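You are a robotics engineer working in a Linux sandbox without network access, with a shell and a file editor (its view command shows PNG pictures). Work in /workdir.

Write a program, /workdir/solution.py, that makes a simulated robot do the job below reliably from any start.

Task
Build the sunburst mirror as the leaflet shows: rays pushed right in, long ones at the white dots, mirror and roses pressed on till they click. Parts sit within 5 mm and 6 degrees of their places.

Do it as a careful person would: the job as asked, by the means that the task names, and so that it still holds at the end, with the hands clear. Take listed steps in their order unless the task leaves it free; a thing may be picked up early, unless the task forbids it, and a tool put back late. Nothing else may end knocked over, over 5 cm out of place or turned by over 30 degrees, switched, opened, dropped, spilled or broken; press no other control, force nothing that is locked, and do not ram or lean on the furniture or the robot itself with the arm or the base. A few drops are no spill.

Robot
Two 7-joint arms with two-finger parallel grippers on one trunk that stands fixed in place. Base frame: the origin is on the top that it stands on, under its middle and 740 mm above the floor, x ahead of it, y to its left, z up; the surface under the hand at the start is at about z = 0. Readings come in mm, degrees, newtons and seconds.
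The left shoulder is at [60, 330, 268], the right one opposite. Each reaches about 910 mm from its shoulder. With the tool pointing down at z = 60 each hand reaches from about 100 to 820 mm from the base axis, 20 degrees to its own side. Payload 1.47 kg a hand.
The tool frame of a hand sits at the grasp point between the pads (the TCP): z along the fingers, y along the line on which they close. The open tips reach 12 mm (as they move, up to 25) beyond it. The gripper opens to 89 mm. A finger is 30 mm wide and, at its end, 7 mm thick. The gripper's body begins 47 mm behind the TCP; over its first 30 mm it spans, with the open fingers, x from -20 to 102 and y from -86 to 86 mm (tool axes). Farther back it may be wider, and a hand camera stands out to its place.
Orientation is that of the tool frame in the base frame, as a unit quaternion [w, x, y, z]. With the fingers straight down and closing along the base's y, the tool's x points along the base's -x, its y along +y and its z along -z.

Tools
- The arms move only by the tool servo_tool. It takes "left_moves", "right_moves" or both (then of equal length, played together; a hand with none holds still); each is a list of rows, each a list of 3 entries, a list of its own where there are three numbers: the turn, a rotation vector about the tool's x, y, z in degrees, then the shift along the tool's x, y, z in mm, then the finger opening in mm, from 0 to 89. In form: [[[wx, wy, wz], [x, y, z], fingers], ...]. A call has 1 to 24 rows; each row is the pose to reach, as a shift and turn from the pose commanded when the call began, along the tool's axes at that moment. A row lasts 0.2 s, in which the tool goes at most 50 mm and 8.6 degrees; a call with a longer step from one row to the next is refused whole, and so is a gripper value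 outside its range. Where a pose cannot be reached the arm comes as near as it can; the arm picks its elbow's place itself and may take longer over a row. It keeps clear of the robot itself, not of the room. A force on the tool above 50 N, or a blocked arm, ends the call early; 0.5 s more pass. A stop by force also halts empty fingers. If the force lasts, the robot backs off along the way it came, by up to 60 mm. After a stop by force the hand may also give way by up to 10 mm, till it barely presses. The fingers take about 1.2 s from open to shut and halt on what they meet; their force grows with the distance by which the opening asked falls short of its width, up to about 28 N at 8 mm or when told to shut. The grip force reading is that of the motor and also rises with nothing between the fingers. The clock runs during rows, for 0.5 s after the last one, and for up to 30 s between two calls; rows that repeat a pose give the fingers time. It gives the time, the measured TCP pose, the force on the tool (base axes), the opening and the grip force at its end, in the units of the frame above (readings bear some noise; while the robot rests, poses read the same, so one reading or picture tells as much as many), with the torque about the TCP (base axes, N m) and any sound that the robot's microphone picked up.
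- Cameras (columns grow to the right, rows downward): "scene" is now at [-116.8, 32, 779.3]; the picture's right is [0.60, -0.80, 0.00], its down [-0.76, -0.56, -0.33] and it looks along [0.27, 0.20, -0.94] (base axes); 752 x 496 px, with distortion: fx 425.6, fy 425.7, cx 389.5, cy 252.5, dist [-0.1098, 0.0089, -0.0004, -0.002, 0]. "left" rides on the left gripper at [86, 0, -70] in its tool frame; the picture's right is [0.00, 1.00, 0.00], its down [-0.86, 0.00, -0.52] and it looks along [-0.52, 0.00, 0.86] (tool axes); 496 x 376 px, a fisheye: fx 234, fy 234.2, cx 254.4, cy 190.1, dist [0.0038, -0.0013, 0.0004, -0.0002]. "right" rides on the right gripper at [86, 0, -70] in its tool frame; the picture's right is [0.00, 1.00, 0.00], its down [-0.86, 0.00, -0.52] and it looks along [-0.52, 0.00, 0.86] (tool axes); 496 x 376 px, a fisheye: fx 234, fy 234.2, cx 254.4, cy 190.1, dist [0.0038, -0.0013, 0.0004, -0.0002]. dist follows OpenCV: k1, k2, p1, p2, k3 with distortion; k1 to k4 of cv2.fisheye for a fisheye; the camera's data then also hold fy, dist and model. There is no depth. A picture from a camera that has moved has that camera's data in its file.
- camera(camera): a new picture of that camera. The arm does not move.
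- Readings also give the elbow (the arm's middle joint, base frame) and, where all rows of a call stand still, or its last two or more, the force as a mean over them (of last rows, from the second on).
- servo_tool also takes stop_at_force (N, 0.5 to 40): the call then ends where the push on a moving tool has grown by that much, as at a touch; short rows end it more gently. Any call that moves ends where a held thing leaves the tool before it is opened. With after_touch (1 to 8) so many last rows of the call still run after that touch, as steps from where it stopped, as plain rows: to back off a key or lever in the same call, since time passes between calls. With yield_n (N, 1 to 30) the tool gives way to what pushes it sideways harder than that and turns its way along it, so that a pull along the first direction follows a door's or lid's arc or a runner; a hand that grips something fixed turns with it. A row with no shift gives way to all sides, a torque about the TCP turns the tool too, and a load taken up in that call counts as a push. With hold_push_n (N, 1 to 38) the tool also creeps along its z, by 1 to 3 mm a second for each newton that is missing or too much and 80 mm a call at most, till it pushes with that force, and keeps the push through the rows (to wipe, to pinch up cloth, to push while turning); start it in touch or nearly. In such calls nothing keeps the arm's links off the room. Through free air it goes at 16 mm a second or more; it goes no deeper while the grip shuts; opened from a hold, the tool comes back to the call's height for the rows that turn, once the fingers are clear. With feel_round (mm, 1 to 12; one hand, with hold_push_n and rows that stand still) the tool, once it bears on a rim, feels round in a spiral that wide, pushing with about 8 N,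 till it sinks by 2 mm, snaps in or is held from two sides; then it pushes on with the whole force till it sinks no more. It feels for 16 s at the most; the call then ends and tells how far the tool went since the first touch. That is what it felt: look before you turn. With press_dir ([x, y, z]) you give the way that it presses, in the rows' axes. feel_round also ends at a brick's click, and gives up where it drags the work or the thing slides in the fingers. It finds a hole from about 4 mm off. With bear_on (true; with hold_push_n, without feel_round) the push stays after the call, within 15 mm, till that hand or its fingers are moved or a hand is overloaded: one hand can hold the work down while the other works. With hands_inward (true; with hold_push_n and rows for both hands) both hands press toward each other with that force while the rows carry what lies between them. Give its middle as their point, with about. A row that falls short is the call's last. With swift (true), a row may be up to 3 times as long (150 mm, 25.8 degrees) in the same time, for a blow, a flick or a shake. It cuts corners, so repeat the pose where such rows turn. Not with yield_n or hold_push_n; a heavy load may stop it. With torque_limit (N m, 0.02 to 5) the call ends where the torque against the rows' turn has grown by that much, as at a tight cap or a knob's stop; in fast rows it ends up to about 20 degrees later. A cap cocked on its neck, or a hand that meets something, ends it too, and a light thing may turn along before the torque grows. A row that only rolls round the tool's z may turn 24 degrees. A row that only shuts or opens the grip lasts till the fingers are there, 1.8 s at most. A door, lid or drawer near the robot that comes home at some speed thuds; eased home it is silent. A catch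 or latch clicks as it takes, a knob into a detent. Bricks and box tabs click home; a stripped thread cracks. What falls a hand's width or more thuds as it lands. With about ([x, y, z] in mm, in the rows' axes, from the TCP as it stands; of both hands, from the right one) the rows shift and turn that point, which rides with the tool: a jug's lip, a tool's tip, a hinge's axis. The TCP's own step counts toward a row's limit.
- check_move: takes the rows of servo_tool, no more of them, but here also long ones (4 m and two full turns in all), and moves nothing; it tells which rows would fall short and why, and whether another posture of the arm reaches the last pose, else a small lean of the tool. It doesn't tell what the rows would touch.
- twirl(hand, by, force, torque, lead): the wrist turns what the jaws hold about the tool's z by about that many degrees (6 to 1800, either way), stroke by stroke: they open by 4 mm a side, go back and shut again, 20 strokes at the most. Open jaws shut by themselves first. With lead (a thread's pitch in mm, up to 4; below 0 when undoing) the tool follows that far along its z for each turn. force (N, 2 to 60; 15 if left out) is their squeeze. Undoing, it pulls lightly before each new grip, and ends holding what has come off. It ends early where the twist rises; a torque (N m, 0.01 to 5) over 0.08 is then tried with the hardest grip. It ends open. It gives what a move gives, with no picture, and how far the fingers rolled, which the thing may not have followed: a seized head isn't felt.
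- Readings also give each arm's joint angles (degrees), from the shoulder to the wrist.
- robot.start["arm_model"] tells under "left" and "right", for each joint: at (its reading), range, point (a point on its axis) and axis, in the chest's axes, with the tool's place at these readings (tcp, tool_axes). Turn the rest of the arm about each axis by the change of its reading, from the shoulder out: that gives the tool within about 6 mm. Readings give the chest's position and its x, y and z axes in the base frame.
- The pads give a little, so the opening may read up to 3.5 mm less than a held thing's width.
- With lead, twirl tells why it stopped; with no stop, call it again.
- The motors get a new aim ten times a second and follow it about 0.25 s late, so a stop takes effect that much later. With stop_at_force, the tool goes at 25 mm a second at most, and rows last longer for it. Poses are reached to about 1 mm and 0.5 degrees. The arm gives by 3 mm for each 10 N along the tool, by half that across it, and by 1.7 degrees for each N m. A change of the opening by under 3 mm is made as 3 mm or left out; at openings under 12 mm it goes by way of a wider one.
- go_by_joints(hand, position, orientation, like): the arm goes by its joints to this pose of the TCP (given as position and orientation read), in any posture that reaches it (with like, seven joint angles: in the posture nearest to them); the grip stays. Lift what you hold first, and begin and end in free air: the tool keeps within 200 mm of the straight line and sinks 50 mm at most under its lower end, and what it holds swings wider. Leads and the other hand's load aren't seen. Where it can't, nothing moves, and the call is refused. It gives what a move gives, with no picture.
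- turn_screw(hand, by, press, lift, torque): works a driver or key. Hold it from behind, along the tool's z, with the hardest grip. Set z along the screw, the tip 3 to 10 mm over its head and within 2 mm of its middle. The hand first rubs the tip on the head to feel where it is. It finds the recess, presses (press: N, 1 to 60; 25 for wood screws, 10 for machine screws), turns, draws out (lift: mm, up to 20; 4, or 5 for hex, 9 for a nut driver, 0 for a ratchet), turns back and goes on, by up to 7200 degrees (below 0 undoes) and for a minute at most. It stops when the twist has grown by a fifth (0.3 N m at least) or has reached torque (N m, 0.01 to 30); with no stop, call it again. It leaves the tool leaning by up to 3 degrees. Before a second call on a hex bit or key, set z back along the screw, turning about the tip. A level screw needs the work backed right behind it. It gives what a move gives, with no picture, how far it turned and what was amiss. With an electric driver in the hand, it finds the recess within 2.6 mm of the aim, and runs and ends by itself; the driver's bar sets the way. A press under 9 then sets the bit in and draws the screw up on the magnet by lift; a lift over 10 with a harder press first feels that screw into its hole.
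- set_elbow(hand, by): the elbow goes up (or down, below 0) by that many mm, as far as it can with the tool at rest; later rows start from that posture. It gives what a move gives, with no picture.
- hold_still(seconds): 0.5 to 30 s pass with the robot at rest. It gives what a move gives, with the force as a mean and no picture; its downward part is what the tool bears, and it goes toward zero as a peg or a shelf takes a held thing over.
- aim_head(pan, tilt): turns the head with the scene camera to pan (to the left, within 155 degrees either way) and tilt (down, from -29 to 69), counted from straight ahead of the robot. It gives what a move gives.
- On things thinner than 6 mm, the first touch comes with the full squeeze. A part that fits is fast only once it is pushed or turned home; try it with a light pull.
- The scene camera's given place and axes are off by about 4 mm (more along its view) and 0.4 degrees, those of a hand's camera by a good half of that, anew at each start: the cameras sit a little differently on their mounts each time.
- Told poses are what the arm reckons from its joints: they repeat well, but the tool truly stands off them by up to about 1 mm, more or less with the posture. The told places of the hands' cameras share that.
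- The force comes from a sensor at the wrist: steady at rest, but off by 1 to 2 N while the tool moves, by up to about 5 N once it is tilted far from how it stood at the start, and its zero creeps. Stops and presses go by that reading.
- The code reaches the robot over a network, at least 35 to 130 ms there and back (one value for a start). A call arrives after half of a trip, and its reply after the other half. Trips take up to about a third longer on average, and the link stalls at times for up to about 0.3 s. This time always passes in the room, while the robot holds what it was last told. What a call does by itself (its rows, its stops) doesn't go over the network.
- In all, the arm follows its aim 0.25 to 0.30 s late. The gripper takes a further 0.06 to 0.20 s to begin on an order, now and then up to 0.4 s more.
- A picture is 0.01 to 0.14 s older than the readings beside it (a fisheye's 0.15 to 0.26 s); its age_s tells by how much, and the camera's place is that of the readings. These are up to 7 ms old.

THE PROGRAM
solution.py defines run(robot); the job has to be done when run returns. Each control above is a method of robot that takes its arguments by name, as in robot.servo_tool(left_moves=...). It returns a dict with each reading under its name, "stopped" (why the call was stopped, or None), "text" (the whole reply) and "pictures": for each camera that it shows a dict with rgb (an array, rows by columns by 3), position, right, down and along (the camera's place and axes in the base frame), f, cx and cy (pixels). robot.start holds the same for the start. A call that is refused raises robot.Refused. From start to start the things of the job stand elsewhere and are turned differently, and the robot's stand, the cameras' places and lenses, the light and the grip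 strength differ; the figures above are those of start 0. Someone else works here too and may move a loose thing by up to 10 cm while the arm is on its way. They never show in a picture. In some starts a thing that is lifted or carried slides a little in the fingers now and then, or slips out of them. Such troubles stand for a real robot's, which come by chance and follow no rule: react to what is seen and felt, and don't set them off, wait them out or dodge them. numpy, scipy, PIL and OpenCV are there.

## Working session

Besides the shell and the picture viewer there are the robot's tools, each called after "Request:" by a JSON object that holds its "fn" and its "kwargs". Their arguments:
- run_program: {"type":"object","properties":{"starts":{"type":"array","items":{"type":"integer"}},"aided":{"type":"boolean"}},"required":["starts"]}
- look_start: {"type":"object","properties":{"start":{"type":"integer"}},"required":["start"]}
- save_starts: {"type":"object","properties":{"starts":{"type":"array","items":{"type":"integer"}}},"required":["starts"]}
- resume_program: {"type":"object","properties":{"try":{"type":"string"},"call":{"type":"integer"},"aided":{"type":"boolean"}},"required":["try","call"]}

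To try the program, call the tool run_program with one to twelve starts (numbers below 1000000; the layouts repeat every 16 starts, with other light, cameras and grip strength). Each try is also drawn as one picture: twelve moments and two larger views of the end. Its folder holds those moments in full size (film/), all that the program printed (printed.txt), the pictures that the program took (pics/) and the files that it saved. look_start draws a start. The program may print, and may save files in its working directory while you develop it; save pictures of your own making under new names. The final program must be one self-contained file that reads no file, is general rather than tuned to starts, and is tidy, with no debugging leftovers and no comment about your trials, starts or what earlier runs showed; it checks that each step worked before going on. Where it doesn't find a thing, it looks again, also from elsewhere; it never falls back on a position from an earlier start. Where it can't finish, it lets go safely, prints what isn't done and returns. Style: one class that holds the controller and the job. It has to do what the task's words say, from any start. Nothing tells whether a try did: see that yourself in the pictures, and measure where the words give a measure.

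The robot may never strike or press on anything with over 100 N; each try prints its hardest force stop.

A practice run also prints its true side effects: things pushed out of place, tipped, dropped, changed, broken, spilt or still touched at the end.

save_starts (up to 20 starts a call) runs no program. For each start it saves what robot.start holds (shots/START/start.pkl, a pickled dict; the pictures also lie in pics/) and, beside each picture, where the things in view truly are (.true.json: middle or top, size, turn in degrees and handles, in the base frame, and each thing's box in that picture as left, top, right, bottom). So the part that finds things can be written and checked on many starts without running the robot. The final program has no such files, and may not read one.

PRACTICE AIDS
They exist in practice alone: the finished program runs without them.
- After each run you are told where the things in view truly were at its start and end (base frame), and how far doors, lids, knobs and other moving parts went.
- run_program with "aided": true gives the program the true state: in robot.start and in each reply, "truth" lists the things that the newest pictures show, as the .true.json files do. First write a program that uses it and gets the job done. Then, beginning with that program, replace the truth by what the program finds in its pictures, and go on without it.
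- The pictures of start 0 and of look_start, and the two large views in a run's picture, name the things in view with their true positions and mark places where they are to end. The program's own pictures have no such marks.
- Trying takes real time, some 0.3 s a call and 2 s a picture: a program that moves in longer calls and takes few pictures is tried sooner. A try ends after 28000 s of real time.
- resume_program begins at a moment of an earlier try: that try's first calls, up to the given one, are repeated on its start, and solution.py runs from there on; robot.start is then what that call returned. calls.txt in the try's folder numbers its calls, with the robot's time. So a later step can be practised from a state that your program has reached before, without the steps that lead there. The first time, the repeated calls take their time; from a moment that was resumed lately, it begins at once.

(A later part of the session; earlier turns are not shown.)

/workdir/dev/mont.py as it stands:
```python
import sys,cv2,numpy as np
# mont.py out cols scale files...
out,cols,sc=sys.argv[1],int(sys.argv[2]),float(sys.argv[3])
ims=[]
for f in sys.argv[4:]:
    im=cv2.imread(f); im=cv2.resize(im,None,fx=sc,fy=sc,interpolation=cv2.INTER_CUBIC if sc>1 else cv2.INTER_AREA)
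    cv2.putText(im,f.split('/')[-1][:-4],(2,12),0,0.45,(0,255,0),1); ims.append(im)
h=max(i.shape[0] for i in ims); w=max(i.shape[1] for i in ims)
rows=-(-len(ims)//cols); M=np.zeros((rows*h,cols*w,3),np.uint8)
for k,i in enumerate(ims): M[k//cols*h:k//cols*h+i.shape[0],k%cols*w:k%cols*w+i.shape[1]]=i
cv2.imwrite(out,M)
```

View /tmp/m.png

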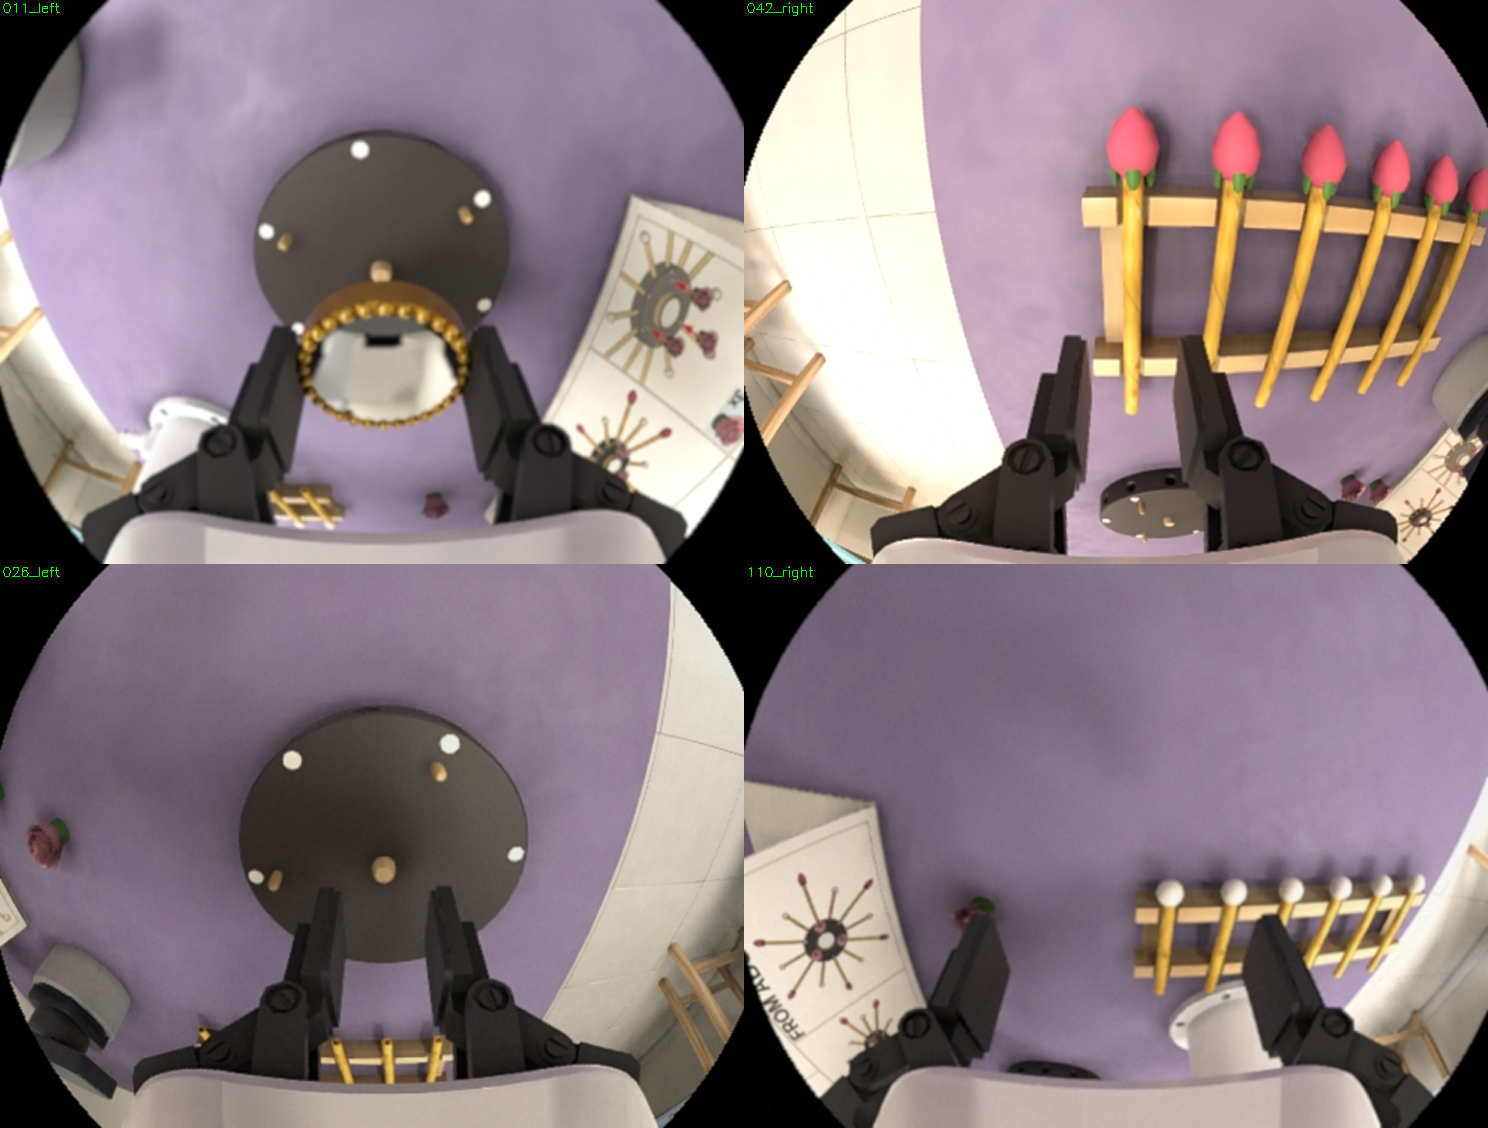

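```bash
cd /workdir && python dev/mont.py /tmp/m.png 2 1.5 runs/009_start5/pics/046_left.png runs/009_start5/pics/081_left.png runs/009_start5/pics/108_left.png runs/009_start5/pics/042_left.png; cut -c1-150 runs/009_start5/printed.txt | head -120
```

```text
grip 11.5 [280.8, -264.9, 25.2] F [-0.3, 0.3, 0.3] M [-0.04, -0.04, 0.0] g 57.6 26.7 []
([281.0, -265.0, 6.0], -6.0, 0)
32.0 17.0 [230.6, -130.6, 57.1] F [-0.2, -0.1, -0.2] M [0.01, -0.04, 0.0] g 57.6 26.6 []
       ([231.0, -131.0, 37.0], -6.0, 0) [([229.0, -131.0, 16.0], 159.0, 0)]
30.0 17.8 [230.7, -130.6, 55.0] F [-0.1, 0.0, -0.1] M [0.0, -0.02, 0.0] g 57.6 26.8 []
       ([231.0, -131.0, 35.0], -6.0, 0) [([229.0, -131.0, 16.0], 159.0, 0)]
28.0 18.7 [231.0, -131.0, 53.5] F [-0.2, -0.2, -0.1] M [0.03, -0.04, 0.0] g 57.6 26.7 []
       ([231.0, -131.0, 34.0], -6.0, 0) [([230.0, -131.0, 16.0], 159.0, 0)]
26.0 19.5 [230.5, -130.7, 51.4] F [-0.8, -0.8, 0.2] M [0.02, -0.01, 0.0] g 57.6 26.2 []
       ([230.0, -131.0, 32.0], -6.0, 0) [([230.0, -131.0, 16.0], 159.0, 0)]
24.0 20.3 [230.5, -130.7, 49.2] F [-0.2, -0.6, 0.0] M [0.03, 0.01, 0.0] g 57.6 27.0 []
       ([231.0, -131.0, 29.0], -6.0, 0) [([230.0, -131.0, 16.0], 159.0, 0)]
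22.0 21.1 [230.6, -131.1, 49.1] F [-0.8, 1.0, 4.4] M [0.09, 0.01, 0.0] g 57.6 26.6 []
       ([231.0, -131.0, 29.0], -6.0, 0) [([230.0, -131.0, 16.0], 159.0, 0)]
20.0 21.9 [230.7, -131.2, 49.0] F [-1.9, 3.5, 8.7] M [0.14, 0.02, -0.01] g 57.6 26.6 []
       ([231.0, -131.0, 29.0], -6.0, 0) [([230.0, -131.0, 16.0], 159.0, 0)]
18.0 22.7 [230.7, -131.4, 49.0] F [-2.9, 3.9, 12.0] M [0.18, 0.05, -0.01] g 57.6 26.4 []
       ([231.0, -132.0, 29.0], -6.0, 0) [([230.0, -131.0, 16.0], 159.0, 0)]
16.0 23.5 [230.8, -131.5, 48.9] F [-3.4, 5.3, 14.5] M [0.19, 0.06, -0.01] g 57.6 26.6 []
       ([231.0, -132.0, 29.0], -6.0, 0) [([230.0, -131.0, 16.0], 159.0, 0)]
14.0 24.2 [230.9, -131.7, 48.9] F [-4.0, 7.3, 18.5] M [0.22, 0.08, 0.0] g 57.6 26.4 []
       ([231.0, -132.0, 29.0], -6.0, 0) [([231.0, -132.0, 16.0], 159.0, 0)]
12.0 25.0 [231.0, -131.9, 48.8] F [-3.6, 8.4, 22.0] M [0.26, 0.07, 0.0] g 57.6 26.5 []
       ([231.0, -132.0, 29.0], -6.0, 0) [([231.0, -132.0, 16.0], 159.0, 0)]
10.0 25.8 [231.0, -132.0, 47.7] F [-4.1, 9.9, 24.3] M [0.24, 0.11, 0.0] g 57.6 26.2 ['heard: snap']
       ([231.0, -132.0, 28.0], -6.0, 0) [([231.0, -132.0, 16.0], 159.0, 0)]
8.0 26.6 [231.0, -132.6, 47.2] F [-4.4, 11.0, 27.0] M [0.21, 0.12, 0.04] g 57.6 26.5 []
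       ([231.0, -133.0, 28.0], -6.0, 0) [([231.0, -133.0, 16.0], 159.0, 0)]
6.0 27.4 [231.2, -133.9, 44.4] F [-5.1, 8.6, 26.0] M [0.19, 0.11, 0.08] g 57.6 26.4 []
       ([231.0, -133.0, 28.0], -6.0, 0) [([231.0, -133.0, 16.0], 159.0, 0)]
pull 29.4 [230.9, -131.0, 49.4] F [-0.1, -0.1, -1.8] M [0.01, -0.01, -0.01] g 57.6 26.3 []
([231.0, -130.0, 33.0], -6.0, 0) [([231.0, -130.0, 21.0], 159.0, 0)]
[ 230.5 -131.     0. ] ([231.0, -130.0, 28.0], -6.0, 0) [([231.0, -130.0, 16.0], 159.0, 0)]
grip 40.6 [243.7, 40.4, 33.0] F [0.3, 0.0, 0.6] M [0.03, 0.06, -0.01] g 30.8 27.2 []
([243.0, 40.0, 15.0], 114.0, 0)
37.0 45.7 [266.5, -98.9, 69.7] F [-0.2, -0.5, -0.1] M [0.06, -0.03, 0.0] g 30.4 26.8 []
       ([266.0, -99.0, 51.0], 114.0, 0) [([231.0, -130.0, 16.0], 159.0, 0)]
35.0 46.5 [266.6, -98.9, 67.5] F [0.1, -0.3, 0.0] M [0.04, 0.01, -0.01] g 30.4 26.8 []
       ([266.0, -99.0, 49.0], 114.0, 0) [([231.0, -130.0, 16.0], 159.0, 0)]
33.0 47.3 [266.8, -99.2, 65.7] F [-0.2, 0.2, 0.5] M [0.01, -0.01, 0.0] g 30.4 27.8 []
       ([266.0, -99.0, 47.0], 114.0, 0) [([231.0, -130.0, 16.0], 159.0, 0)]
31.0 48.0 [267.0, -99.6, 65.4] F [-0.6, 0.9, 3.7] M [0.03, -0.02, 0.0] g 30.8 27.0 []
       ([266.0, -99.0, 47.0], 114.0, 0) [([231.0, -130.0, 16.0], 159.0, 0)]
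29.0 48.8 [268.4, -99.0, 63.6] F [1.8, -0.3, 3.4] M [-0.02, -0.1, 0.0] g 30.8 26.3 []
       ([267.0, -99.0, 45.0], 114.0, 0) [([231.0, -130.0, 16.0], 159.0, 0)]
27.0 49.6 [268.5, -99.1, 62.0] F [1.7, 0.2, 1.9] M [0.01, -0.02, 0.0] g 30.4 27.5 []
       ([267.0, -99.0, 43.0], 114.0, 0) [([230.0, -130.0, 16.0], 159.0, 0)]
25.0 50.4 [266.7, -98.4, 58.5] F [0.2, 1.2, 2.6] M [-0.06, 0.05, -0.02] g 31.6 26.5 []
       ([265.0, -98.0, 40.0], 114.0, 0) [([228.0, -130.0, 16.0], 160.0, 0)]
23.0 51.2 [266.8, -98.5, 58.2] F [-0.6, 3.2, 7.1] M [-0.07, 0.12, -0.07] g 31.6 26.6 []
       ([266.0, -99.0, 40.0], 114.0, 0) [([228.0, -130.0, 16.0], 160.0, 0)]
21.0 52.0 [266.9, -98.6, 58.1] F [-1.0, 4.3, 9.4] M [-0.1, 0.18, -0.1] g 31.6 26.4 []
       ([266.0, -99.0, 40.0], 114.0, 0) [([228.0, -130.0, 16.0], 160.0, 0)]
19.0 52.8 [267.1, -99.1, 57.8] F [-1.8, 6.2, 13.6] M [-0.1, 0.25, -0.14] g 31.6 26.9 []
       ([266.0, -99.0, 39.0], 113.0, 0) [([228.0, -130.0, 16.0], 160.0, 0)]
17.0 53.6 [267.3, -99.6, 57.8] F [-2.6, 8.0, 17.4] M [-0.15, 0.3, -0.17] g 31.6 26.9 []
       ([266.0, -100.0, 39.0], 113.0, 0) [([229.0, -131.0, 16.0], 160.0, 0)]
15.0 54.3 [267.5, -99.8, 57.6] F [-3.2, 8.8, 21.1] M [-0.19, 0.34, -0.17] g 31.6 27.2 []
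       ([266.0, -100.0, 39.0], 113.0, 1) [([229.0, -131.0, 16.0], 160.0, 0)]
13.0 55.1 [267.7, -100.0, 57.5] F [-4.0, 11.0, 25.5] M [-0.2, 0.44, -0.2] g 31.6 26.4 []
       ([266.0, -100.0, 39.0], 113.0, 1) [([229.0, -131.0, 16.0], 160.0, 0)]
11.0 55.9 [268.0, -100.9, 57.4] F [-4.7, 12.9, 29.8] M [-0.24, 0.5, -0.22] g 31.6 27.5 []
       ([267.0, -101.0, 39.0], 113.0, 1) [([229.0, -132.0, 16.0], 160.0, 0)]
pull 57.5 [267.0, -99.4, 58.5] F [0.6, -1.0, 2.4] M [-0.1, 0.0, 0.02] g 31.6 27.2 []
([266.0, -99.0, 40.0], 114.0, 0) [([229.0, -131.0, 16.0], 160.0, 0)]
[266.30300615 -98.79262123   0.        ] ([266.0, -99.0, 38.0], 111.0, 0) [([229.0, -131.0, 16.0], 160.0, 0)]
grip 68.9 [357.1, 129.8, 26.2] F [0.0, -0.1, 0.5] M [0.02, 0.01, -0.01] g 31.6 26.7 []
([357.0, 130.0, 15.0], 125.0, 0)
37.0 75.0 [236.9, -178.0, 62.2] F [-0.2, 0.2, 0.0] M [-0.03, -0.03, -0.01] g 32.5 27.3 []
       ([237.0, -178.0, 51.0], 125.0, 0) [([229.0, -131.0, 16.0], 160.0, 0)]
35.0 75.8 [236.8, -178.0, 60.1] F [-0.1, -0.1, 0.0] M [0.01, -0.02, 0.0] g 32.5 26.2 []
       ([237.0, -178.0, 48.0], 125.0, 0) [([229.0, -131.0, 16.0], 160.0, 0)]
33.0 76.6 [236.7, -178.0, 57.7] F [-0.1, -0.4, 0.1] M [0.05, -0.02, 0.0] g 32.5 27.2 []
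       ([237.0, -178.0, 46.0], 125.0, 0) [([229.0, -131.0, 16.0], 160.0, 0)]
31.0 77.4 [237.1, -178.5, 56.3] F [-0.1, -0.3, 0.5] M [-0.02, -0.04, -0.01] g 32.5 26.6 []
       ([237.0, -178.0, 45.0], 125.0, 0) [([229.0, -131.0, 16.0], 160.0, 0)]
29.0 78.2 [236.7, -178.7, 55.2] F [0.8, -1.2, 2.2] M [-0.06, -0.09, 0.0] g 32.5 26.9 []
       ([237.0, -179.0, 44.0], 125.0, 0) [([229.0, -131.0, 16.0], 160.0, 0)]
27.0 78.9 [236.2, -177.8, 52.2] F [-0.7, 0.0, 0.0] M [-0.01, -0.07, 0.0] g 32.5 26.8 []
       ([236.0, -177.0, 40.0], 125.0, 0) [([228.0, -129.0, 16.0], 160.0, 0)]
25.0 79.7 [236.4, -178.0, 50.1] F [-0.6, 0.1, 0.2] M [-0.02, -0.03, 0.0] g 32.5 26.6 []
       ([236.0, -178.0, 38.0], 125.0, 0) [([228.0, -129.0, 16.0], 160.0, 0)]
23.0 80.5 [236.3, -178.4, 49.9] F [-1.2, 1.8, 4.1] M [0.02, -0.03, 0.0] g 32.5 27.6 []
       ([236.0, -178.0, 38.0], 125.0, 0) [([228.0, -129.0, 16.0], 160.0, 0)]
21.0 81.3 [236.4, -178.7, 49.5] F [-1.9, 3.7, 8.0] M [0.07, -0.03, 0.0] g 32.5 26.4 []
       ([236.0, -178.0, 38.0], 125.0, 0) [([228.0, -129.0, 16.0], 160.0, 0)]
19.0 82.1 [236.4, -179.0, 48.9] F [-1.6, 4.0, 8.8] M [0.03, 0.04, -0.02] g 32.5 26.7 ['heard: snap']
       ([236.0, -179.0, 37.0], 125.0, 0) [([228.0, -130.0, 16.0], 160.0, 0)]
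17.0 82.9 [236.5, -179.1, 48.9] F [-2.6, 4.8, 12.2] M [0.06, 0.06, -0.01] g 32.5 26.3 []
       ([236.0, -179.0, 37.0], 125.0, 0) [([228.0, -131.0, 16.0], 160.0, 0)]
15.0 83.7 [236.6, -179.3, 48.9] F [-3.1, 6.9, 16.1] M [0.09, 0.08, -0.01] g 32.5 26.7 []
       ([237.0, -179.0, 37.0], 125.0, 0) [([228.0, -131.0, 16.0], 160.0, 0)]
13.0 84.4 [236.8, -179.6, 48.9] F [-2.5, 7.8, 19.3] M [0.06, 0.1, 0.0] g 32.5 26.9 []
       ([237.0, -179.0, 37.0], 124.0, 0) [([229.0, -131.0, 16.0], 159.0, 0)]
11.0 85.2 [236.7, -180.2, 48.5] F [-3.2, 9.7, 23.2] M [0.06, 0.04, 0.01] g 32.5 27.0 []
       ([237.0, -180.0, 37.0], 124.0, 0) [([229.0, -131.0, 17.0], 159.0, 0)]
9.0 86.0 [237.0, -180.9, 47.7] F [-3.8, 8.5, 24.3] M [0.07, 0.08, 0.05] g 32.5 27.3 []
       ([237.0, -180.0, 37.0], 124.0, 0) [([229.0, -132.0, 16.0], 159.0, 0)]
7.0 86.8 [237.0, -180.9, 47.6] F [-3.4, 10.5, 28.6] M [0.18, 0.12, 0.01] g 32.5 26.4 []
       ([237.0, -180.0, 37.0], 124.0, 0) [([229.0, -132.0, 16.0], 159.0, 0)]
pull 88.8 [236.2, -178.4, 49.5] F [-0.4, -0.1, -1.7] M [-0.09, -0.07, -0.01] g 32.5 26.7 []
([236.0, -178.0, 39.0], 124.0, 0) [([228.0, -129.0, 18.0], 159.0, 0)]
[ 236.50885432 -178.40904035    0.        ] ([236.0, -178.0, 37.0], 124.0, 0) [([229.0, -130.0, 16.0], 159.0, 0)]
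[{'name': 'sunburst hub', 'centre': [229.0, -130.0, 16.0], 'size': [132.0, 132.0, 33.0], 'yaw': 159.0, 'tilt': 0, 'foot_top_z': [0.0, 33.0]}, {'name':
[{'name': 'sunburst hub', 'centre': [229.0, -130.0, 16.0], 'size': [132.0, 132.0, 33.0], 'yaw': 159.0, 'tilt': 0, 'foot_top_z': [0.0, 33.0]}, {'name':
[{'name': 'sunburst hub', 'centre': [229.0, -130.0, 16.0], 'size': [132.0, 132.0, 33.0], 'yaw': 159.0, 'tilt': 0, 'foot_top_z': [0.0, 33.0]}, {'name':
```

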